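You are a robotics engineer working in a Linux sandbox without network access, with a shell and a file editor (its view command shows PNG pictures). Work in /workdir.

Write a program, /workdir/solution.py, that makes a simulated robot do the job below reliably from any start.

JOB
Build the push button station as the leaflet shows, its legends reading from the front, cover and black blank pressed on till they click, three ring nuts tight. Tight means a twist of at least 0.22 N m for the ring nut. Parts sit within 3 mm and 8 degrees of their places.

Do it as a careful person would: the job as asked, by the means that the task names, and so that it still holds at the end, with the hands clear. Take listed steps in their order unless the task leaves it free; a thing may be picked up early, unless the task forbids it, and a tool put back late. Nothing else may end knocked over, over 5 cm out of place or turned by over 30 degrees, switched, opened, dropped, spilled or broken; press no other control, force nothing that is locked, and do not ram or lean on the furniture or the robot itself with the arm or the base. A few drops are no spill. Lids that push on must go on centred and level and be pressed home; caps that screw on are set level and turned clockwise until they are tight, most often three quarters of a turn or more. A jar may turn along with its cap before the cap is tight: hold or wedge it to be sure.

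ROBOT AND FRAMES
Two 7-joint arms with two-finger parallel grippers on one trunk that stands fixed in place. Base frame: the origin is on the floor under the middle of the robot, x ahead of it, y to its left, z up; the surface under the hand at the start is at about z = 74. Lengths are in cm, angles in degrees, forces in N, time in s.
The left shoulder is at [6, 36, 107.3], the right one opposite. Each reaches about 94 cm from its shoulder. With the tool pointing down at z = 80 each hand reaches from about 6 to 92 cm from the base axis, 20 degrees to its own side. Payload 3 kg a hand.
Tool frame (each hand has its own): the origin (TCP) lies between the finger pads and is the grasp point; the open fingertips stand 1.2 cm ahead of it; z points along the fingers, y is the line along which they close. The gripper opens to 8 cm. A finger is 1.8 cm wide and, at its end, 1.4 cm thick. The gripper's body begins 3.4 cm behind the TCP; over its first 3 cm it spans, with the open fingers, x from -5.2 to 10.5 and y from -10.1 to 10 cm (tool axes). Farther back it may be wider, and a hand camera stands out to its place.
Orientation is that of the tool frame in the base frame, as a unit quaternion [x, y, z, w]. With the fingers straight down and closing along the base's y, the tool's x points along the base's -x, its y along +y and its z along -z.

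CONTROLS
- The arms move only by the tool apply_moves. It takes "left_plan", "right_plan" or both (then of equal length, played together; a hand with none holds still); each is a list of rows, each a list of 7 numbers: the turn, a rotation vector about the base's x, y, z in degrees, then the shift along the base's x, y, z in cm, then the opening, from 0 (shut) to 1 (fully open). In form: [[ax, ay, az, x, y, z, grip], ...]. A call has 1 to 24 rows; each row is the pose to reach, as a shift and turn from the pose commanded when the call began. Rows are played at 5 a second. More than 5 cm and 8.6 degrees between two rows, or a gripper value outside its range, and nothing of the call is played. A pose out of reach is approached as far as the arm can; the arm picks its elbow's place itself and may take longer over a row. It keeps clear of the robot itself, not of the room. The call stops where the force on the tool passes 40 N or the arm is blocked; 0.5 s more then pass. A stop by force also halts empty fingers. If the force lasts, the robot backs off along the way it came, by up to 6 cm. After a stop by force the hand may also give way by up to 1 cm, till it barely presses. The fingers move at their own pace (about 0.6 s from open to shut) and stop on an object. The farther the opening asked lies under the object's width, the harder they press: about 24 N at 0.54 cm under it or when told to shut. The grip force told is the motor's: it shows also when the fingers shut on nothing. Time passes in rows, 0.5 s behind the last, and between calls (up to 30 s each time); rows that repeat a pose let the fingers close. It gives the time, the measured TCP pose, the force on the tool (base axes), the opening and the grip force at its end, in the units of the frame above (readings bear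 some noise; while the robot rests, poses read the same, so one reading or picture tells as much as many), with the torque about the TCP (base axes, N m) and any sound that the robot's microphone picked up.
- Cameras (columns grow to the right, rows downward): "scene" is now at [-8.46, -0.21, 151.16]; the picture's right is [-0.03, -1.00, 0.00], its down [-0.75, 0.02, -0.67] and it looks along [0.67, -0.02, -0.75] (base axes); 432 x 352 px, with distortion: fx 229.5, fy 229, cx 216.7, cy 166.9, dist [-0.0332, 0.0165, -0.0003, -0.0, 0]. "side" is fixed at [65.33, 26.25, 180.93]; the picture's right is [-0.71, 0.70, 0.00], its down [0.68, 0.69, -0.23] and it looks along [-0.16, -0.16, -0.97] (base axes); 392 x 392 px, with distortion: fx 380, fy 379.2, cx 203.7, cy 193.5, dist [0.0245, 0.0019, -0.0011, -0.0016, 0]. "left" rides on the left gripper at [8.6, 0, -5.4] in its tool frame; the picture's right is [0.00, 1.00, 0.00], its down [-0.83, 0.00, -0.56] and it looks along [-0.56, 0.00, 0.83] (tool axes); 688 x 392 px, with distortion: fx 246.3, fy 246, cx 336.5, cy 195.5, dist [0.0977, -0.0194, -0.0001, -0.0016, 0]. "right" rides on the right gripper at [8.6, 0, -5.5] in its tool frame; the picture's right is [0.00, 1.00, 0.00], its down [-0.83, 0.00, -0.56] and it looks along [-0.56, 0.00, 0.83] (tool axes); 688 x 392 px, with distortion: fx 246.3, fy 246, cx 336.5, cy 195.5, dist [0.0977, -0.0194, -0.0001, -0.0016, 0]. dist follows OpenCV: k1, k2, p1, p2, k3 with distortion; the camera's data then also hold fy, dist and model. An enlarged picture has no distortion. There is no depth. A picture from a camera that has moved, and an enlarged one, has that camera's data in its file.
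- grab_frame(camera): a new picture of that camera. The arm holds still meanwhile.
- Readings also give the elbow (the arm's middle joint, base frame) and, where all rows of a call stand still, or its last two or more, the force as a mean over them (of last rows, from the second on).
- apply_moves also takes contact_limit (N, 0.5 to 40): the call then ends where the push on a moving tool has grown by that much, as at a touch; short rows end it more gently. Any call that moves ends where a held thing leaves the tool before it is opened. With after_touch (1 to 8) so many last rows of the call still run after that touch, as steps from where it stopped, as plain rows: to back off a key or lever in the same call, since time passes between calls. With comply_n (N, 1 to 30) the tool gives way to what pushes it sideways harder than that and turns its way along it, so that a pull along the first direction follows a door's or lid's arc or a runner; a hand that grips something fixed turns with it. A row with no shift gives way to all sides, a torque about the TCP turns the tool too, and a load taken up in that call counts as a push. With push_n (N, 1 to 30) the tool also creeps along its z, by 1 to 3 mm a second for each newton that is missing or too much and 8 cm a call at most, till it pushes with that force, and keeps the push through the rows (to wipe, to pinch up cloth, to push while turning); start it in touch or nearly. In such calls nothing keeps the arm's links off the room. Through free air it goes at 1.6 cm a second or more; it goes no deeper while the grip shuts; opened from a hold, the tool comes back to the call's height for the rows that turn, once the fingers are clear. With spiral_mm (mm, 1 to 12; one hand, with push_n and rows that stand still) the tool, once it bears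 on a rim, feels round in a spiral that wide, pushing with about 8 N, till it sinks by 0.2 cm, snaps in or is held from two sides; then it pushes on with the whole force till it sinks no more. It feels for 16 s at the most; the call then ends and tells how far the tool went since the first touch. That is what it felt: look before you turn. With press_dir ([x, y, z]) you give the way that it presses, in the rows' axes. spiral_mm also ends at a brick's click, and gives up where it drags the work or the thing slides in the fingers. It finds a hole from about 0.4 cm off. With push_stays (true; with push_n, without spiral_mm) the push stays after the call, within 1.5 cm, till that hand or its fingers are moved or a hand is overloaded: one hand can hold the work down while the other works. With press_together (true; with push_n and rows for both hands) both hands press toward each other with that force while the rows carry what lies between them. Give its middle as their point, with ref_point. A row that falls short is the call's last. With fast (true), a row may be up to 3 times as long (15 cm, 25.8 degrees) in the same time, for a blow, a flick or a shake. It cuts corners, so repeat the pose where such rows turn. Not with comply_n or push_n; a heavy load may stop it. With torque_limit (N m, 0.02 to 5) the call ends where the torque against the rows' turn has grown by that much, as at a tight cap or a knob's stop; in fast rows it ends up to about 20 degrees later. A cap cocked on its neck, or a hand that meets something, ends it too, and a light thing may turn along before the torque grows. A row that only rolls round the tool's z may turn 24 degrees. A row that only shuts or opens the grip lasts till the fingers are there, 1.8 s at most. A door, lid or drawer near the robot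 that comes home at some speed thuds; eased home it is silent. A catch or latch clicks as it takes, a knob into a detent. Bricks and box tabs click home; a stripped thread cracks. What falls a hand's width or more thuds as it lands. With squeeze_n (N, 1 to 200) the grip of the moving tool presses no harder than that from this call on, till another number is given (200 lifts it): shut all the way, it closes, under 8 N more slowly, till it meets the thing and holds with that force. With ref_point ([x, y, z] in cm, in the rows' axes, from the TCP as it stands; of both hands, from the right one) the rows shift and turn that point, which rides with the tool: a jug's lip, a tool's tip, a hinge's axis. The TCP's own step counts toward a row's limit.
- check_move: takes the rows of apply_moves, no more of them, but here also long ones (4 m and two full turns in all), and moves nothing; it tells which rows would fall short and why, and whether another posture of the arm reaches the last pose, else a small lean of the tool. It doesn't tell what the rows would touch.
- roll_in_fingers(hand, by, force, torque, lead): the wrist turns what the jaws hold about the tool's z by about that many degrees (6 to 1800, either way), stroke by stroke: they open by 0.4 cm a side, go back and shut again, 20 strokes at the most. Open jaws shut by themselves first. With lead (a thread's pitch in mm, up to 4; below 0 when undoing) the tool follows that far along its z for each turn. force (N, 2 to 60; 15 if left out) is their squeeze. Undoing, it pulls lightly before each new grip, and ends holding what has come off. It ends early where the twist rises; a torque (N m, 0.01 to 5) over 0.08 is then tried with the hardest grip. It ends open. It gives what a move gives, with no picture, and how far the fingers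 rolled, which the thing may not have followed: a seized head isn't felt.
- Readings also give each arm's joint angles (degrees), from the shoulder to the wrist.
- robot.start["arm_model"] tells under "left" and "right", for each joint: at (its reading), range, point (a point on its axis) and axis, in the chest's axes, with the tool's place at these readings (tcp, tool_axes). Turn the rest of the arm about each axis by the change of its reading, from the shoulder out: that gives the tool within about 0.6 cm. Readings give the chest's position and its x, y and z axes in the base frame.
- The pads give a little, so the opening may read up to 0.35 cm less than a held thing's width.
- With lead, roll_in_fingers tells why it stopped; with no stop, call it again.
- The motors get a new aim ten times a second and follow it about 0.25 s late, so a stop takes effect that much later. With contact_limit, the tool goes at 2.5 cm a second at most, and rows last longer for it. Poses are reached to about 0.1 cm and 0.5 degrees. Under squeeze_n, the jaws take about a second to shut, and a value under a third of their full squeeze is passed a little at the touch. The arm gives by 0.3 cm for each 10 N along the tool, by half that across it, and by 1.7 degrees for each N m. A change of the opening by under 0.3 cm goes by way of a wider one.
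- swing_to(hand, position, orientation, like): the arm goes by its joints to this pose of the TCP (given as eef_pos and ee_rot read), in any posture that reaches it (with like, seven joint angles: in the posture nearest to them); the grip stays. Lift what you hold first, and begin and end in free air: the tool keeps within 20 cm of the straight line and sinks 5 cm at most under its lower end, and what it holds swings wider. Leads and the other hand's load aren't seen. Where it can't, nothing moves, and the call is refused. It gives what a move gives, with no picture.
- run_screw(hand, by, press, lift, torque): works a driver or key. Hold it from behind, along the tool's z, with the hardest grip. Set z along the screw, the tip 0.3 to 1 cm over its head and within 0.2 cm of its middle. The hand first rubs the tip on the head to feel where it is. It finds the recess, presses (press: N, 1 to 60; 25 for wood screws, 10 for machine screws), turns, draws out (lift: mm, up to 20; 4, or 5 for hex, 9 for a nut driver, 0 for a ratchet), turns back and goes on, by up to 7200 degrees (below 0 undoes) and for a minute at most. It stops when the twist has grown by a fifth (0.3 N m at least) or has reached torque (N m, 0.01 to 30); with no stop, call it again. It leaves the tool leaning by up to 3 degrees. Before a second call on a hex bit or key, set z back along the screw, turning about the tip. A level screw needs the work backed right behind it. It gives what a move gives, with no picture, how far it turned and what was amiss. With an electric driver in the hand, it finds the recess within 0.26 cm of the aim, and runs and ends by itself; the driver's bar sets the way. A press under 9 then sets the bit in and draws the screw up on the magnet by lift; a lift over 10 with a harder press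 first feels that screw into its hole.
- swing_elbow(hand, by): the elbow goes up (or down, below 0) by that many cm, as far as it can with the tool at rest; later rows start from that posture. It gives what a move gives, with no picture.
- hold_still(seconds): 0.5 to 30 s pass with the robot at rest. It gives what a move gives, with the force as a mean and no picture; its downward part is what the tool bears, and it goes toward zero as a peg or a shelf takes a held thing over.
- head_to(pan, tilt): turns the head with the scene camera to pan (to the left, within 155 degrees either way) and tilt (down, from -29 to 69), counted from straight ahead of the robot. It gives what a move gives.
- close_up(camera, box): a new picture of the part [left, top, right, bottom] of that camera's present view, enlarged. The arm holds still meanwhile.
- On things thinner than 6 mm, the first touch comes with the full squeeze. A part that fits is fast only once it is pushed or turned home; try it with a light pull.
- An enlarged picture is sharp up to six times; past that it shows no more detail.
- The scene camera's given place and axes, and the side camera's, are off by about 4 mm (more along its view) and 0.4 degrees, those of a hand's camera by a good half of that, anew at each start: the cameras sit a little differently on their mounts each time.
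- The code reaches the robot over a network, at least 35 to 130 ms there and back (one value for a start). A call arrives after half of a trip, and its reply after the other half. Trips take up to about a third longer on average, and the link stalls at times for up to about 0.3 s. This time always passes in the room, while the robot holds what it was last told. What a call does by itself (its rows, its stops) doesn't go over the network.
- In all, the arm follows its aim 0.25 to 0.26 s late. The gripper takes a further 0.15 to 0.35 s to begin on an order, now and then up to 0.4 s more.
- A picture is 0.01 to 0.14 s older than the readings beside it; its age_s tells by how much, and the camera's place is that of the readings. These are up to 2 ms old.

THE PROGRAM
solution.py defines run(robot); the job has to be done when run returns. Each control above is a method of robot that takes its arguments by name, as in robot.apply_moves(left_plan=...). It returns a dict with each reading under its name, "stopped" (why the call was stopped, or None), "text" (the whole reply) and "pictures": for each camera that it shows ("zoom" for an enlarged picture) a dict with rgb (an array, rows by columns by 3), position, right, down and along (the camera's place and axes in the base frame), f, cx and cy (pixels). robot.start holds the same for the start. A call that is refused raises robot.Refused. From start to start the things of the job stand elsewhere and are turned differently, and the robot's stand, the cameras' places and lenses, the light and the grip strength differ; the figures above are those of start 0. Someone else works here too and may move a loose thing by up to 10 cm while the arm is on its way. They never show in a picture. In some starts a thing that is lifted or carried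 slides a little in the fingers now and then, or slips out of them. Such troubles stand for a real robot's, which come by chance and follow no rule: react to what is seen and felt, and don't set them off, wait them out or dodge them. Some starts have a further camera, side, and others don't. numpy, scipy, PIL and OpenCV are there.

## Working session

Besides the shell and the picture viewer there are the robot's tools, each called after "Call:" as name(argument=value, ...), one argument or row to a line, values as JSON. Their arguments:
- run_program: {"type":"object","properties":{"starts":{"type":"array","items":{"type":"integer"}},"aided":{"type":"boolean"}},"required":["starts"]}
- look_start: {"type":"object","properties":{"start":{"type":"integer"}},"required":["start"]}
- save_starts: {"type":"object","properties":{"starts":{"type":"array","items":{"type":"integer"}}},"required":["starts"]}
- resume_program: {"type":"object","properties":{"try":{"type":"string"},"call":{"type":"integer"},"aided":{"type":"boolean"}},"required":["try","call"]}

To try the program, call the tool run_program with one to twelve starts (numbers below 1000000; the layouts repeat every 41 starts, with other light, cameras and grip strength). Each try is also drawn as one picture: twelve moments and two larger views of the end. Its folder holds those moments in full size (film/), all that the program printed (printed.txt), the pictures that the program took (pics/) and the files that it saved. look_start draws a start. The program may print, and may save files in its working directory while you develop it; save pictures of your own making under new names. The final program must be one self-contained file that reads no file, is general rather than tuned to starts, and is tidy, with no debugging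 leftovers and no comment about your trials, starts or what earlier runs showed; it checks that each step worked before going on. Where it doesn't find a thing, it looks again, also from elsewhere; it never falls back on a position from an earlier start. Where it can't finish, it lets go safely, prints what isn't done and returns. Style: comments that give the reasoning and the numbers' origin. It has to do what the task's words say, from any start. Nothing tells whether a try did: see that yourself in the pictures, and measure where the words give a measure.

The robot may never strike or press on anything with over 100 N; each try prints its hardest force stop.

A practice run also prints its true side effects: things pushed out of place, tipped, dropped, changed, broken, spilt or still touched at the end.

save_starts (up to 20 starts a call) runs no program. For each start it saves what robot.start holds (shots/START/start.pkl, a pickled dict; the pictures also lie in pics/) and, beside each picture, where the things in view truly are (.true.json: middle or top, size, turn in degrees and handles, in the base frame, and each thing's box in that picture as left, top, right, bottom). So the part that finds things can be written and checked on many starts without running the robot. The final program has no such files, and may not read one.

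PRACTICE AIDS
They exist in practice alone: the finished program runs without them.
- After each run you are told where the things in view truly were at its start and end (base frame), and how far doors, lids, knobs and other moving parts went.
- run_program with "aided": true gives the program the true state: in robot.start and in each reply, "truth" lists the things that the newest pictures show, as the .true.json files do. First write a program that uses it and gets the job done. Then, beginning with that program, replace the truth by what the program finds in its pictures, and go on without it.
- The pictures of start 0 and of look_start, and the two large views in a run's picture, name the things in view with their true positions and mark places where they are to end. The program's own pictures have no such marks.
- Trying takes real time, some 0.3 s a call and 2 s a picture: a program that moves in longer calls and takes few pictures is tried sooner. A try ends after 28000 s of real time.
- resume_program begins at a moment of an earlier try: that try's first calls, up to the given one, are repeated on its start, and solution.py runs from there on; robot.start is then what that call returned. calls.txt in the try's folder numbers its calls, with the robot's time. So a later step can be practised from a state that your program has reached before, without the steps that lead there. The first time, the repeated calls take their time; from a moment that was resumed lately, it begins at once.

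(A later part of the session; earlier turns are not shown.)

Call:
run_program(
  starts=[97,98,99,100,101,123,124,125,127,128],
  aided=true,
)

```text
start 97: the program ran to its end; ended at 971 s after 523 calls; force stops 0; side effects: none; picture: runs/036_start97/film.png
truly, at the start (base frame, cm): white button operator middle [33.0, 16.0, 78.3], turned 102.0 degrees; white legend plate middle [34.0, -28.0, 75.9], turned -90.0 degrees; green button operator middle [49.8, 39.0, 77.4], turned 168.0 degrees; green legend plate middle [34.0, -35.0, 75.9], turned -90.0 degrees; red button operator middle [58.0, 23.3, 78.3], turned 91.0 degrees; red legend plate middle [34.0, -21.0, 75.9], turned -90.0 degrees; station cover middle [54.8, -3.0, 76.5], turned -90.0 degrees; ring nut middle [46.9, -22.1, 75.4], turned -175.0 degrees; ring nut middle [50.0, -28.7, 75.4], turned -90.0 degrees; ring nut middle [46.9, -35.2, 75.4], turned -26.0 degrees; black hole blank middle [55.0, 17.0, 75.7], turned -90.0 degrees; station box middle [43.0, -2.0, 76.8], turned -90.0 degrees; green kit board middle [44.0, -3.0, 75.0], turned -90.0 degrees; leaflet middle [82.9, 8.8, 87.3], turned -81.0 degrees; blue work shirt middle [56.7, -52.7, 78.4]
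truly, at the end (base frame, cm): white button operator middle [42.6, 6.8, 79.0], turned 178.0 degrees; white legend plate middle [43.2, 6.8, 79.9], turned -91.0 degrees; green button operator middle [42.6, 0.3, 79.0], turned 88.0 degrees; green legend plate middle [43.2, 0.3, 79.9], turned -91.0 degrees; red button operator middle [42.5, -6.2, 79.0], turned 89.0 degrees; red legend plate middle [43.1, -6.2, 79.9], turned -91.0 degrees; station cover middle [43.0, -3.0, 79.1], turned -91.0 degrees; ring nut middle [42.6, 0.3, 80.6], turned -150.0 degrees; ring nut middle [42.6, 6.8, 80.6], turned -59.0 degrees; ring nut middle [42.5, -6.2, 80.6], turned -14.0 degrees; black hole blank middle [42.5, -12.7, 79.9], turned -5.0 degrees; blue work shirt middle [56.7, -52.7, 78.4]; orange relay middle [51.9, -82.2, 77.7], turned -90.0 degrees; blue topped relay middle [51.9, -88.8, 77.7], turned -90.0 degrees; grey timer middle [58.5, -82.2, 77.9], turned -90.0 degrees
Setback: the green nut slipped out of the fingers
The station is built.
t 970.6 wall 1171

start 98: the program ran to its end; ended at 1020 s after 563 calls; force stops 0; side effects: none; picture: runs/036_start98/film.png
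truly, at the start (base frame, cm): white button operator middle [64.1, 11.7, 77.3], turned 56.0 degrees; white legend plate middle [34.0, -43.0, 75.9], turned -90.0 degrees; green button operator middle [42.6, 12.6, 78.3], turned -122.0 degrees; green legend plate middle [34.0, -50.0, 75.9], turned -90.0 degrees; red button operator middle [69.2, 10.5, 77.4], turned -37.0 degrees; red legend plate middle [34.0, -36.0, 75.9], turned -90.0 degrees; station cover middle [54.8, -18.0, 76.5], turned -90.0 degrees; ring nut middle [45.0, -37.5, 75.4], turned -90.0 degrees; ring nut middle [51.2, -40.4, 75.4], turned 27.0 degrees; ring nut middle [44.6, -47.4, 75.4], turned -41.0 degrees; black hole blank middle [55.0, 2.0, 75.7], turned -90.0 degrees; station box middle [43.0, -17.0, 76.8], turned -90.0 degrees; green kit board middle [44.0, -18.0, 75.0], turned -90.0 degrees; leaflet middle [76.5, -18.0, 87.3], turned -89.0 degrees
truly, at the end (base frame, cm): white button operator middle [42.6, -8.3, 79.0], turned -92.0 degrees; white legend plate middle [43.2, -8.3, 79.9], turned -90.0 degrees; green button operator middle [42.6, -14.8, 79.0], turned -92.0 degrees; green legend plate middle [43.2, -14.8, 79.9], turned -90.0 degrees; red button operator middle [42.6, -21.2, 79.0], turned -91.0 degrees; red legend plate middle [43.2, -21.3, 79.9], turned -90.0 degrees; station cover middle [43.0, -18.0, 79.1], turned -90.0 degrees; ring nut middle [42.6, -8.3, 80.6], turned 168.0 degrees; ring nut middle [42.6, -14.8, 80.6], turned -57.0 degrees; ring nut middle [42.6, -21.2, 80.6], turned -103.0 degrees; black hole blank middle [42.6, -27.8, 79.9], turned -179.0 degrees; blue work shirt middle [56.7, -67.7, 78.4]
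Setback: the white operator has slid in the fingers
Setback: the red operator slipped out of the fingers
Setback: the red nut slipped out of the fingers
The station is built.
t 1019.7 wall 1229

start 99: the program ran to its end; ended at 2302 s after 1107 calls; force stops 0; side effects: none; picture: runs/036_start99/film.png
truly, at the start (base frame, cm): white button operator middle [35.2, 31.8, 78.3], turned 10.0 degrees; white legend plate middle [34.0, -28.0, 75.9], turned -90.0 degrees; green button operator middle [26.5, 17.9, 78.0], turned 129.0 degrees; green legend plate middle [34.0, -35.0, 75.9], turned -90.0 degrees; red button operator middle [34.7, 22.9, 78.3], turned 34.0 degrees; red legend plate middle [34.0, -21.0, 75.9], turned -90.0 degrees; station cover middle [54.8, -3.0, 76.5], turned -90.0 degrees; ring nut middle [46.9, -21.0, 75.4], turned -6.0 degrees; ring nut middle [50.0, -28.7, 75.4], turned -90.0 degrees; ring nut middle [45.0, -34.9, 75.4], turned -90.0 degrees; black hole blank middle [53.4, 14.3, 75.7], turned 163.0 degrees; leaflet middle [77.7, 2.1, 87.3], turned -99.0 degrees; green kit board middle [44.0, -3.0, 75.0], turned -90.0 degrees; station box middle [43.0, -2.0, 76.8], turned -90.0 degrees; blue work shirt middle [56.7, -52.7, 78.4]
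truly, at the end (base frame, cm): white button operator middle [42.6, 6.8, 79.0], turned 88.0 degrees; white legend plate middle [43.2, 6.8, 79.9], turned -89.0 degrees; green button operator middle [42.6, 0.3, 79.0], turned 88.0 degrees; green legend plate middle [43.2, 0.3, 79.9], turned -90.0 degrees; red button operator middle [42.6, -6.2, 79.0], turned -1.0 degrees; red legend plate middle [43.2, -6.2, 79.9], turned -92.0 degrees; station cover middle [43.0, -3.0, 79.1], turned -90.0 degrees; ring nut middle [42.6, 0.3, 80.6], turned -58.0 degrees; ring nut middle [42.6, 6.8, 80.6], turned -57.0 degrees; ring nut middle [42.6, -6.2, 80.6], turned 167.0 degrees; black hole blank middle [42.6, -12.7, 79.9], turned -79.0 degrees; blue work shirt middle [56.7, -52.7, 78.4]; orange relay middle [51.9, -82.2, 77.7], turned -90.0 degrees; blue topped relay middle [51.9, -88.8, 77.7], turned -90.0 degrees; grey timer middle [58.5, -82.2, 77.9], turned -90.0 degrees
Setback: the cover slipped out of the fingers
Setback: found no way to take the cover
Setback: found no way to take the cover
Setback: found no way to take the cover
Setback: found no way to take the cover
Setback: the cover gets no nearer to its seat
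Setback: a finger met something on the way to the cover
Setback: the cover gets no nearer to its seat
Setback: the cover gets no nearer to its seat
Setback: a finger met something on the way to the cover
Setback: the white plate slipped out of the fingers
Setback: the green plate slipped out of the fingers
Setback: the white nut slipped out of the fingers
The station is built.
t 2302.4 wall 2630

start 100: the program ran to its end; ended at 889 s after 492 calls; force stops 0; side effects: none; picture: runs/036_start100/film.png
truly, at the start (base frame, cm): white button operator middle [40.1, 2.2, 77.4], turned 13.0 degrees; white legend plate middle [49.0, -43.0, 75.9], turned -90.0 degrees; green button operator middle [80.6, -9.3, 77.4], turned 0.0 degrees; green legend plate middle [49.0, -50.0, 75.9], turned -90.0 degrees; red button operator middle [49.9, 2.3, 78.3], turned 57.0 degrees; red legend plate middle [49.0, -36.0, 75.9], turned -90.0 degrees; station cover middle [70.0, -28.9, 76.2], turned -73.0 degrees; ring nut middle [60.0, -37.5, 75.4], turned -90.0 degrees; ring nut middle [65.0, -43.7, 75.4], turned -90.0 degrees; ring nut middle [58.7, -47.3, 75.4], turned -136.0 degrees; black hole blank middle [70.0, 2.0, 75.7], turned -90.0 degrees; station box middle [58.0, -17.0, 76.8], turned -90.0 degrees; green kit board middle [59.0, -18.0, 75.0], turned -90.0 degrees
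truly, at the end (base frame, cm): white button operator middle [57.6, -8.2, 79.0], turned -2.0 degrees; white legend plate middle [58.2, -8.3, 79.9], turned -89.0 degrees; green button operator middle [57.6, -14.7, 79.0], turned -2.0 degrees; green legend plate middle [58.2, -14.7, 79.9], turned -90.0 degrees; red button operator middle [57.6, -21.3, 79.0], turned -1.0 degrees; red legend plate middle [58.2, -21.3, 79.9], turned -90.0 degrees; station cover middle [58.0, -18.0, 79.1], turned -90.0 degrees; ring nut middle [57.6, -14.7, 80.6], turned 168.0 degrees; ring nut middle [57.6, -8.2, 80.6], turned -148.0 degrees; ring nut middle [57.6, -21.3, 80.6], turned 169.0 degrees; black hole blank middle [57.6, -27.7, 79.9], turned -176.0 degrees
Setback: the green operator slipped out of the fingers
Setback: the cover has slid in the fingers
Setback: the green plate slipped out of the fingers
The station is built.
t 888.8 wall 1158

start 101: the program ran to its end; ended at 860 s after 481 calls; force stops 0; side effects: none; picture: runs/036_start101/film.png
truly, at the start (base frame, cm): white button operator middle [67.0, 14.1, 75.9], turned -171.0 degrees; white legend plate middle [34.0, -33.0, 75.9], turned -90.0 degrees; green button operator middle [34.6, 1.6, 78.3], turned 61.0 degrees; green legend plate middle [34.0, -40.0, 75.9], turned -90.0 degrees; red button operator middle [62.6, -9.4, 77.4], turned -114.0 degrees; red legend plate middle [34.0, -26.0, 75.9], turned -90.0 degrees; station cover middle [54.8, -8.0, 76.5], turned -90.0 degrees; ring nut middle [45.0, -27.5, 75.4], turned -90.0 degrees; ring nut middle [51.1, -30.9, 75.4], turned -139.0 degrees; ring nut middle [45.0, -39.9, 75.4], turned -90.0 degrees; black hole blank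 middle [53.6, 12.3, 75.7], turned -137.0 degrees; station box middle [43.0, -7.0, 76.8], turned -90.0 degrees; blue work shirt middle [56.7, -57.7, 78.4]; green kit board middle [44.0, -8.0, 75.0], turned -90.0 degrees; leaflet middle [81.1, -17.1, 87.3], turned -98.0 degrees
truly, at the end (base frame, cm): white button operator middle [42.5, 1.8, 79.0], turned -2.0 degrees; white legend plate middle [43.1, 1.8, 79.9], turned -90.0 degrees; green button operator middle [42.5, -4.7, 79.0], turned -2.0 degrees; green legend plate middle [43.1, -4.7, 79.9], turned -90.0 degrees; red button operator middle [42.4, -11.1, 79.0], turned -90.0 degrees; red legend plate middle [43.1, -11.2, 79.9], turned -91.0 degrees; station cover middle [42.9, -7.9, 79.1], turned -90.0 degrees; ring nut middle [42.5, -4.7, 80.6], turned -148.0 degrees; ring nut middle [42.5, 1.8, 80.6], turned -12.0 degrees; ring nut middle [42.4, -11.1, 80.6], turned -57.0 degrees; black hole blank middle [42.4, -17.7, 79.9], turned -45.0 degrees; blue work shirt middle [56.7, -57.7, 78.4]; orange relay middle [51.9, -87.2, 77.7], turned -90.0 degrees
The station is built.
t 860.0 wall 1073

start 123: the program ran to its end; ended at 1109 s after 574 calls; force stops 0; side effects: none; picture: runs/036_start123/film.png
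truly, at the start (base frame, cm): white button operator middle [72.9, 17.4, 77.8], turned -37.0 degrees; white legend plate middle [44.0, -28.0, 75.9], turned -90.0 degrees; green button operator middle [59.9, 38.2, 75.9], turned 148.0 degrees; green legend plate middle [44.0, -35.0, 75.9], turned -90.0 degrees; red button operator middle [72.6, 1.2, 77.4], turned 103.0 degrees; red legend plate middle [44.0, -21.0, 75.9], turned -90.0 degrees; station cover middle [64.8, -3.0, 76.5], turned -90.0 degrees; ring nut middle [55.0, -22.5, 75.4], turned -90.0 degrees; ring nut middle [60.4, -25.2, 75.4], turned -172.0 degrees; ring nut middle [53.7, -28.5, 75.4], turned -166.0 degrees; black hole blank middle [63.1, 17.6, 75.7], turned 47.0 degrees; station box middle [53.0, -2.0, 76.8], turned -90.0 degrees; green kit board middle [54.0, -3.0, 75.0], turned -90.0 degrees
truly, at the end (base frame, cm): white button operator middle [52.7, 6.8, 79.0], turned -92.0 degrees; white legend plate middle [53.3, 6.8, 79.9], turned -90.0 degrees; green button operator middle [52.7, 0.4, 79.0], turned 90.0 degrees; green legend plate middle [53.2, 0.3, 79.9], turned -90.0 degrees; red button operator middle [52.6, -6.2, 79.0], turned 88.0 degrees; red legend plate middle [53.2, -6.2, 79.9], turned -91.0 degrees; station cover middle [53.0, -2.9, 79.1], turned -90.0 degrees; ring nut middle [52.6, -6.2, 80.6], turned 167.0 degrees; ring nut middle [52.7, 6.8, 80.6], turned 80.0 degrees; ring nut middle [52.7, 0.4, 80.6], turned 169.0 degrees; black hole blank middle [52.5, -12.7, 79.9], turned 39.0 degrees
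Setback: the green operator slipped out of the fingers
Setback: the fingers shut to 0.0 cm on the red nut
Setback: the red nut slipped out of the fingers
Setback: the blank slipped out of the fingers
The station is built.
t 1109.3 wall 1302

start 124: the program ran to its end; ended at 1109 s after 575 calls; force stops 0; side effects: none; picture: runs/036_start124/film.png
truly, at the start (base frame, cm): white button operator middle [51.5, 36.5, 77.4], turned -93.0 degrees; white legend plate middle [39.0, -28.0, 75.9], turned -90.0 degrees; green button operator middle [48.7, 20.3, 78.3], turned -69.0 degrees; green legend plate middle [39.0, -35.0, 75.9], turned -90.0 degrees; red button operator middle [38.0, 17.2, 78.3], turned -69.0 degrees; red legend plate middle [39.0, -21.0, 75.9], turned -90.0 degrees; station cover middle [59.8, -3.0, 76.5], turned -90.0 degrees; ring nut middle [50.4, -24.1, 75.4], turned 81.0 degrees; ring nut middle [56.8, -27.6, 75.4], turned 158.0 degrees; ring nut middle [50.0, -34.9, 75.4], turned -90.0 degrees; black hole blank middle [61.9, 18.1, 75.7], turned -52.0 degrees; station box middle [48.0, -2.0, 76.8], turned -90.0 degrees; green kit board middle [49.0, -3.0, 75.0], turned -90.0 degrees; leaflet middle [88.4, 3.0, 87.3], turned -103.0 degrees; blue work shirt middle [61.7, -52.7, 78.4]
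truly, at the end (base frame, cm): white button operator middle [47.5, 6.7, 79.0], turned -92.0 degrees; white legend plate middle [48.1, 6.7, 79.9], turned -90.0 degrees; green button operator middle [47.5, 0.2, 79.0], turned -92.0 degrees; green legend plate middle [48.1, 0.2, 79.9], turned -90.0 degrees; red button operator middle [47.5, -6.3, 79.0], turned -92.0 degrees; red legend plate middle [48.1, -6.3, 79.9], turned -90.0 degrees; station cover middle [47.9, -3.0, 79.1], turned -90.0 degrees; ring nut middle [47.5, -6.3, 80.6], turned -15.0 degrees; ring nut middle [47.5, 6.7, 80.6], turned -102.0 degrees; ring nut middle [47.5, 0.2, 80.6], turned -13.0 degrees; black hole blank middle [47.5, -12.8, 79.9], turned -171.0 degrees; orange relay middle [56.9, -82.2, 77.7], turned -90.0 degrees; blue work shirt middle [61.7, -52.7, 78.4]
Setback: the white operator slipped out of the fingers
Setback: the red plate slipped out of the fingers
Setback: the red plate is not to be seen
The station is built.
t 1108.8 wall 1358

start 125: the program ran to its end; ended at 1462 s after 739 calls; force stops 0; side effects: none; picture: runs/036_start125/film.png
truly, at the start (base frame, cm): white button operator middle [34.0, -9.3, 78.3], turned 158.0 degrees; white legend plate middle [39.0, -33.0, 75.9], turned -90.0 degrees; green button operator middle [37.5, 14.3, 78.3], turned 52.0 degrees; green legend plate middle [39.0, -40.0, 75.9], turned -90.0 degrees; red button operator middle [54.6, 25.1, 78.3], turned -167.0 degrees; red legend plate middle [39.0, -26.0, 75.9], turned -90.0 degrees; station cover middle [59.8, -8.0, 76.5], turned -90.0 degrees; ring nut middle [50.0, -27.5, 75.4], turned -90.0 degrees; ring nut middle [55.0, -33.7, 75.4], turned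 -90.0 degrees; ring nut middle [48.7, -41.1, 75.4], turned -166.0 degrees; black hole blank middle [58.7, 12.4, 75.7], turned -7.0 degrees; station box middle [48.0, -7.0, 76.8], turned -90.0 degrees; green kit board middle [49.0, -8.0, 75.0], turned -90.0 degrees; leaflet middle [85.4, -11.4, 87.3], turned -84.0 degrees
truly, at the end (base frame, cm): white button operator middle [47.5, 1.8, 79.0], turned -92.0 degrees; white legend plate middle [48.1, 1.8, 79.9], turned -90.0 degrees; green button operator middle [47.5, -4.8, 79.0], turned -2.0 degrees; green legend plate middle [48.1, -4.8, 79.9], turned -91.0 degrees; red button operator middle [47.5, -11.2, 79.0], turned 178.0 degrees; red legend plate middle [48.1, -11.2, 79.9], turned -90.0 degrees; station cover middle [47.9, -8.0, 79.1], turned -90.0 degrees; ring nut middle [47.5, -4.8, 80.6], turned -148.0 degrees; ring nut middle [47.5, 1.8, 80.6], turned 124.0 degrees; ring nut middle [47.5, -11.2, 80.6], turned -147.0 degrees; black hole blank middle [47.5, -17.7, 79.9], turned -93.0 degrees; blue work shirt middle [61.7, -57.7, 78.4]
Setback: the white plate slipped out of the fingers
Setback: the fingers shut to 0.0 cm on the white plate
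Setback: a finger met something on the way to the white plate
Setback: the right arm stopped 2.8 cm and 4 degrees short
Setback: the white plate slipped out of the fingers
Setback: the red plate slipped out of the fingers
Setback: the white nut slipped out of the fingers
The station is built.
t 1462.3 wall 1618

start 127: the program ran to its end; ended at 1179 s after 625 calls; force stops 0; side effects: none; picture: runs/036_start127/film.png
truly, at the start (base frame, cm): white button operator middle [41.9, 25.6, 78.3], turned 163.0 degrees; white legend plate middle [44.0, -23.0, 75.9], turned -90.0 degrees; green button operator middle [39.0, 33.7, 78.3], turned -31.0 degrees; green legend plate middle [44.0, -30.0, 75.9], turned -90.0 degrees; red button operator middle [56.4, 25.3, 78.3], turned 151.0 degrees; red legend plate middle [44.0, -16.0, 75.9], turned -90.0 degrees; station cover middle [64.8, 2.0, 76.5], turned -90.0 degrees; ring nut middle [53.8, -15.9, 75.4], turned 14.0 degrees; ring nut middle [60.0, -23.7, 75.4], turned -90.0 degrees; ring nut middle [55.0, -29.9, 75.4], turned -90.0 degrees; black hole blank middle [63.2, 20.1, 75.7], turned -4.0 degrees; station box middle [53.0, 3.0, 76.8], turned -90.0 degrees; green kit board middle [54.0, 2.0, 75.0], turned -90.0 degrees; leaflet middle [88.3, 2.7, 87.3], turned -75.0 degrees
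truly, at the end (base frame, cm): white button operator middle [52.6, 11.8, 79.0], turned -92.0 degrees; white legend plate middle [53.1, 11.8, 79.9], turned -90.0 degrees; green button operator middle [52.6, 5.3, 79.0], turned -91.0 degrees; green legend plate middle [53.1, 5.3, 79.9], turned -90.0 degrees; red button operator middle [52.5, -1.2, 79.0], turned 89.0 degrees; red legend plate middle [53.1, -1.2, 79.9], turned -88.0 degrees; station cover middle [52.9, 2.0, 79.1], turned -90.0 degrees; ring nut middle [52.5, -1.2, 80.6], turned -148.0 degrees; ring nut middle [52.6, 5.3, 80.6], turned -101.0 degrees; ring nut middle [52.6, 11.8, 80.6], turned -56.0 degrees; black hole blank middle [52.5, -7.7, 79.9], turned 100.0 degrees; orange relay middle [61.9, -77.2, 77.7], turned -90.0 degrees
Setback: the green operator has slid in the fingers
Setback: the red operator has slid in the fingers
Setback: the red operator is no longer where it was
Setback: the cover slipped out of the fingers
Setback: the green plate slipped out of the fingers
Setback: the red nut slipped out of the fingers
The station is built.
t 1179.2 wall 1443

start 128: the program ran to its end; ended at 693 s after 337 calls; force stops 0; side effects: none; picture: runs/036_start128/film.png
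truly, at the start (base frame, cm): white button operator middle [35.8, 10.7, 77.4], turned -94.0 degrees; white legend plate middle [44.0, -23.0, 75.9], turned -90.0 degrees; green button operator middle [39.3, 35.6, 78.3], turned -164.0 degrees; green legend plate middle [44.0, -30.0, 75.9], turned -90.0 degrees; red button operator middle [48.4, 24.9, 78.3], turned -90.0 degrees; red legend plate middle [44.0, -16.0, 75.9], turned -90.0 degrees; station cover middle [65.4, -0.1, 76.5], turned 80.0 degrees; ring nut middle [55.0, -17.5, 75.4], turned -90.0 degrees; ring nut middle [60.0, -23.7, 75.4], turned -90.0 degrees; ring nut middle [55.0, -29.9, 75.4], turned -90.0 degrees; black hole blank middle [66.4, 20.5, 75.7], turned -136.0 degrees; station box middle [53.0, 3.0, 76.8], turned -90.0 degrees; green kit board middle [54.0, 2.0, 75.0], turned -90.0 degrees; leaflet middle [92.7, 4.4, 87.3], turned -91.0 degrees
truly, at the end (base frame, cm): white button operator middle [52.5, 11.8, 78.9], turned 0.0 degrees; white legend plate middle [44.0, -23.0, 75.9], turned -90.0 degrees; green button operator middle [52.6, 5.2, 78.9], turned -180.0 degrees; green legend plate middle [44.0, -30.0, 75.9], turned -90.0 degrees; red button operator middle [52.5, -1.2, 78.9], turned 180.0 degrees; red legend plate middle [44.0, -16.0, 75.9], turned -90.0 degrees; station cover middle [65.4, 0.0, 76.5], turned 80.0 degrees; ring nut middle [55.0, -17.5, 75.4], turned -90.0 degrees; ring nut middle [60.0, -23.7, 75.4], turned -90.0 degrees; ring nut middle [55.0, -29.9, 75.4], turned -90.0 degrees; black hole blank middle [66.4, 20.5, 75.7], turned -136.0 degrees; orange relay middle [61.9, -77.2, 77.7], turned -90.0 degrees
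Setback: the white operator has slid in the fingers
Setback: the red operator slipped out of the fingers
Setback: the cover slipped out of the fingers
Setback: found no way to take the cover
Setback: found no way to take the cover
Setback: found no way to take the cover
Setback: found no way to take the cover
Setback: found no way to take the cover
Setback: found no way to take the cover
Setback: found no way to take the cover
Setback: found no way to take the cover
Setback: found no way to take the cover
Setback: found no way to take the cover
Setback: found no way to take the cover
Gave up: found no way to take the cover
Not done: cover, white plate, green plate, red plate, white nut, green nut, red nut, blank, the click of each catch
t 692.9 wall 881
```

```bash
cd /workdir; for r in 128 99; do echo == $r; sed -n '/FIT cover/,/FIT white plate/p' runs/036_start$r/log.txt | grep -E "SETBACK|TEST|plan |MAKE_ROOM|DRAG|hunt#|HAND_OVER|ENDS|sight#.*cover|check " | sed 's/  */ /g' | cut -c1-190 | head -${N:-34}; done
```

```text
== 128
[181 322s] sight#69 cover v35 [0.75, 0.75] [65.35 -0.12 75.7 ] h169.7 t0.1 err [-0.05 -0.02 0.17] true y80.0 t0
[182 322s] plan left pick [65.35 -0.12 77.5 ] y79.7 l0.1 w 5.59 place ('[52.96 1.91 80.1 ] y-90.2 l0.0', 0) FINAL
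[188 334s] TEST DROP cover lift 4 5
[190 338s] SETBACK Setback the cover slipped out of the fingers
[195 346s] fit#74 recheck white operator v[37] q0.68 d[-0.02 0.03 0.01] r[ 0.77 -0.92 -0.97] -> [52.59 11.84 75.52] h-1.1 t1.2 err [ 0.04 -0.01 0.02] true y0.0 t0
[195 346s] fit#75 recheck green operator v[37] q0.70 d[ 0.03 -0.07 0.01] r[ 0.03 -0.71 0.12] -> [52.62 5.18 75.53] h-0.0 t0.7 err [-0.03 -0.02 0.03] true y-180.0 t0
[195 346s] fit#76 recheck red operator v[37] q0.73 d[-0.1 0.06 -0.01] r[-0.21 0.08 -0.03] -> [52.43 -1.23 75.5 ] h-0.2 t0.2 err [-0.06 -0.02 0. ] true y180.0 t0
[198 354s] sight#77 cover v38 [0.72, 0.72] [65.33 -0.05 75.7 ] h169.7 t0.2 err [-0.07 -0.06 0.17] true y80.0 t0
[204 363s] hunt#81 cover v[38, 39, 40] [0.61, 0.61, 0.57, 0.57, 0.56, 0.56, 0.55, 0.55, 0.32] [65.26 -0.05 75.72] h169.6 t2.0 err [-0.1 -0.05 0.19] true y80.0 t0
[205 363s] check left hand would fall short: row 9, 10, 11 (row 9: joint 7 at its end (1 is at the shoulder); short by 0.1 cm and 7.0 degrees; another posture of the arm reaches the last pos
[205 363s] MAKE_ROOM cover (wall 413)
[205 363s] SETBACK Setback found no way to take the cover
[208 384s] fit#83 recheck white operator v[41] q0.66 d[-0.03 0.03 0. ] r[ 0.73 -1.01 -0.9 ] -> [52.61 11.85 75.52] h-1.0 t1.3 err [0.05 0.01 0.02] true y0.0 t0
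[208 384s] fit#84 recheck green operator v[41] q0.69 d[ 0.01 -0.06 0.01] r[ 0.15 -0.59 0.1 ] -> [52.61 5.2 75.53] h-0.0 t0.6 err [-0.03 -0.01 0.03] true y-180.0 t0
[208 384s] fit#85 recheck red operator v[41] q0.73 d[-0.11 0.05 -0.01] r[-0.35 0.13 -0.1 ] -> [52.44 -1.23 75.51] h-0.2 t0.4 err [-0.06 -0.01 0.01] true y180.0 t0
[211 387s] sight#86 cover v42 [0.74, 0.74] [65.34 -0.05 75.69] h169.7 t0.2 err [-0.06 -0.06 0.16] true y80.0 t0
[217 396s] hunt#90 cover v[42, 43, 44] [0.61, 0.61, 0.61, 0.6, 0.6, 0.6, 0.57, 0.57, 0.3] [65.28 -0.04 75.73] h169.6 t1.6 err [-0.1 -0.05 0.2 ] true y80.0 t0
[218 396s] check left hand would fall short: row 9, 10, 11 (row 9: joint 7 at its end (1 is at the shoulder); short by 0.1 cm and 7.0 degrees; another posture of the arm reaches the last pos
[218 396s] MAKE_ROOM cover (wall 467)
[218 396s] SETBACK Setback found no way to take the cover
[221 416s] fit#92 recheck white operator v[45] q0.65 d[-0.02 0.03 0.01] r[ 0.76 -1.17 -0.98] -> [52.61 11.85 75.53] h-1.1 t1.4 err [0.04 0. 0.03] true y0.0 t0
[221 416s] fit#93 recheck green operator v[45] q0.69 d[ 0.02 -0.06 0.01] r[ 0.14 -0.63 -0.33] -> [52.6 5.19 75.53] h-0.5 t0.6 err [-0.03 -0.02 0.03] true y-180.0 t0
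[221 416s] fit#94 recheck red operator v[45] q0.72 d[-0.1 0.05 -0.01] r[-0.41 0.17 0.01] -> [52.43 -1.24 75.51] h-0.1 t0.4 err [-0.07 -0.02 0.01] true y180.0 t0
[224 419s] sight#95 cover v46 [0.73, 0.73] [65.31 -0.05 75.66] h169.7 t0.2 err [-0.08 -0.05 0.13] true y80.0 t0
[230 428s] hunt#99 cover v[46, 47, 48] [0.65, 0.64, 0.61, 0.61, 0.61, 0.6, 0.6, 0.59, 0.42] [65.26 -0.04 75.7 ] h169.6 t1.9 err [-0.11 -0.05 0.17] true y80.0 t0
[231 428s] check left hand would fall short: row 9, 10, 11 (row 9: joint 7 at its end (1 is at the shoulder); short by 0.1 cm and 7.0 degrees; another posture of the arm reaches the last pos
[231 428s] MAKE_ROOM cover (wall 509)
[231 428s] SETBACK Setback found no way to take the cover
[234 446s] fit#101 recheck white operator v[49] q0.66 d[-0.06 0.02 0.01] r[ 0.89 -0.85 -0.46] -> [52.55 11.85 75.53] h-0.6 t1.2 err [0. 0. 0.03] true y0.0 t0
[234 446s] fit#102 recheck green operator v[49] q0.69 d[ 0.02 -0.06 0.01] r[ 0.01 -0.67 -0.39] -> [52.61 5.2 75.53] h-0.5 t0.7 err [-0.03 -0.01 0.03] true y-180.0 t0
[234 446s] fit#103 recheck red operator v[49] q0.73 d[-0.11 0.06 -0.01] r[-0.39 0.19 0.05] -> [52.41 -1.22 75.51] h-0.1 t0.4 err [-0.08 0. 0.01] true y180.0 t0
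[237 450s] sight#104 cover v50 [0.74, 0.74] [65.31 -0.08 75.7 ] h169.6 t0.2 err [-0.09 -0.08 0.17] true y80.0 t0
[243 459s] hunt#108 cover v[50, 51, 52] [0.63, 0.58, 0.57, 0.57, 0.56, 0.56, 0.56, 0.55, 0.38] [65.26 -0.04 75.72] h169.5 t1.9 err [-0.11 -0.04 0.19] true y80.0 t0
[244 459s] check left hand would fall short: row 9, 10, 11 (row 9: joint 7 at its end (1 is at the shoulder); short by 0.1 cm and 7.0 degrees; another posture of the arm reaches the last pos
== 99
[118 193s] sight#51 cover v25 [0.77, 0.77] [54.78 -2.9 75.68] h0.1 t0.2 err [-0.02 0.09 0.15] true y-90.0 t0
[119 193s] plan right pick [54.78 -2.91 77.48] y90.1 l0.2 w 5.59 place ('[42.97 -3. 80.1 ] y89.8 l0.0', 0) FINAL
[130 210s] SETBACK Setback the cover slipped out of the fingers
[134 216s] fit#59 recheck white operator v[28] q0.64 d[0.04 0.07 0.01] r[ 1. -0.51 -0.14] -> [42.64 6.98 75.58] h-0.3 t1.1 err [-0.09 0.12 0.08] true y90.0 t0
[134 216s] fit#60 recheck green operator v[28] q0.70 d[ 0.03 -0.03 0.02] r[ 0.07 -0.48 0.08] -> [42.62 0.31 75.58] h-0.1 t0.5 err [-0.11 0.11 0.08] true y90.0 t0
[134 216s] fit#61 recheck red operator v[28] q0.72 d[-0.01 -0.01 0.01] r[-0.42 -0.18 0.31] -> [42.55 -6.23 75.57] h0.2 t0.5 err [-0.06 0.1 0.07] true y0.0 t0
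[137 223s] sight#62 cover v29 [0.06] [42.6 -2.51 74.35] h-179.8 t0.8 err [-6.22 0.38 -0.88] true y-90.0 t8
[143 232s] hunt#66 cover v[29, 30, 31] [0.73, 0.73, 0.73, 0.73, 0.72, 0.72, 0.4, 0.04] [48.94 -2.79 75.32] h-0.2 t7.5 err [0.01 0.11 0.08] true y-90.0 t8
[143 232s] MAKE_ROOM cover (wall 259)
[143 232s] SETBACK Setback found no way to take the cover
[144 232s] check right hand would fall short: row 9, 10 (row 9: joint 2, 7 at its end (1 is at the shoulder); short by 0.3 cm and 76.0 degrees; another posture of the arm reaches the last po
[145 232s] check right hand would fall short: row 9, 10 (row 9: joint 2, 7 at its end (1 is at the shoulder); short by 0.4 cm and 91.0 degrees; another posture of the arm reaches the last po
[146 232s] check right hand would fall short: row 9 (row 9: joint 2, 7 at its end (1 is at the shoulder); short by 0.4 cm and 85.0 degrees; another posture of the arm reaches the last pose)
[147 232s] check right hand would fall short: row 9, 10, 11 (row 9: joint 2, 7 at its end (1 is at the shoulder); short by 0.2 cm and 82.0 degrees; another posture of the arm reaches the las
[151 260s] fit#68 recheck white operator v[32] q0.68 d[0.03 0.01 0.01] r[ 0.44 -0.45 0.41] -> [42.65 6.85 75.58] h0.3 t0.6 err [-0.07 0.02 0.08] true y90.0 t0
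[151 260s] fit#69 recheck green operator v[32] q0.69 d[0.04 0.02 0.01] r[ 0.78 -0.57 0.07] -> [42.66 0.35 75.58] h-0.1 t1.0 err [-0.08 0.11 0.07] true y90.0 t0
[151 260s] fit#70 recheck red operator v[32] q0.72 d[ 0.03 -0.01 0. ] r[ 0.92 -0.74 0.57] -> [42.64 -6.18 75.57] h0.4 t1.2 err [-0.01 0.06 0.07] true y0.0 t0
[154 264s] sight#71 cover v33 [0.62, 0.61] [48.84 -2.8 75.37] h-0.2 t7.8 err [-0.09 0.09 0.13] true y-90.0 t8
[160 274s] hunt#75 cover v[33, 34, 35] [0.78, 0.78, 0.78, 0.78, 0.78, 0.77, 0.77, 0.41, 0.41] [48.9 -2.79 75.31] h-0.2 t7.2 err [-0.03 0.11 0.07] true y-90.0 t8
[160 274s] MAKE_ROOM cover (wall 327)
[160 274s] SETBACK Setback found no way to take the cover
[161 274s] check right hand would fall short: row 9, 10, 11 (row 9: joint 2, 7 at its end (1 is at the shoulder); short by 0.4 cm and 96.0 degrees; another posture of the arm reaches the las
[162 274s] check right hand would fall short: row 9, 10 (row 9: joint 2, 7 at its end (1 is at the shoulder); short by 0.4 cm and 91.0 degrees; another posture of the arm reaches the last po
[163 274s] check right hand would fall short: row 9 (row 9: joint 2, 7 at its end (1 is at the shoulder); short by 0.4 cm and 85.0 degrees; another posture of the arm reaches the last pose)
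[164 274s] check right hand would fall short: row 9, 10, 11 (row 9: joint 2, 7 at its end (1 is at the shoulder); short by 0.3 cm and 84.0 degrees; another posture of the arm reaches the las
[165 274s] check right hand would fall short: row 9 (row 9: joint 2, 7 at its end (1 is at the shoulder); short by 0.6 cm and 102.0 degrees; another posture of the arm reaches the last pose)
[169 301s] fit#77 recheck white operator v[36] q0.67 d[-0.02 -0.01 0. ] r[ 0.47 0.86 -0.25] -> [42.56 6.85 75.52] h-0.3 t1.0 err [-0.09 0.02 0.02] true y90.0 t0
[169 301s] fit#78 recheck green operator v[36] q0.68 d[0.09 0.04 0.02] r[ 0.75 -0.7 -0.76] -> [42.76 0.4 75.54] h-0.8 t1.0 err [0.02 0.15 0.04] true y90.0 t0
[169 301s] fit#79 recheck red operator v[36] q0.65 d[0.08 0.01 0.02] r[ 1. -1.18 -0.41] -> [42.77 -6.15 75.54] h-0.5 t1.5 err [0.1 0.09 0.04] true y0.0 t0
[172 306s] sight#80 cover v37 [0.61, 0.61] [48.85 -2.79 75.35] h-0.2 t7.8 err [-0.08 0.11 0.12] true y-90.0 t8
[178 316s] hunt#84 cover v[37, 38, 39] [0.78, 0.78, 0.78, 0.78, 0.78, 0.78, 0.78, 0.77, 0.53] [48.89 -2.78 75.3 ] h-0.2 t7.1 err [-0.03 0.12 0.06] true y-90.0 t8
[178 316s] MAKE_ROOM cover (wall 384)
[178 316s] SETBACK Setback found no way to take the cover
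[179 316s] check right hand would fall short: row 9, 10, 11 (row 9: joint 2, 7 at its end (1 is at the shoulder); short by 0.4 cm and 96.0 degrees; another posture of the arm reaches the las
```

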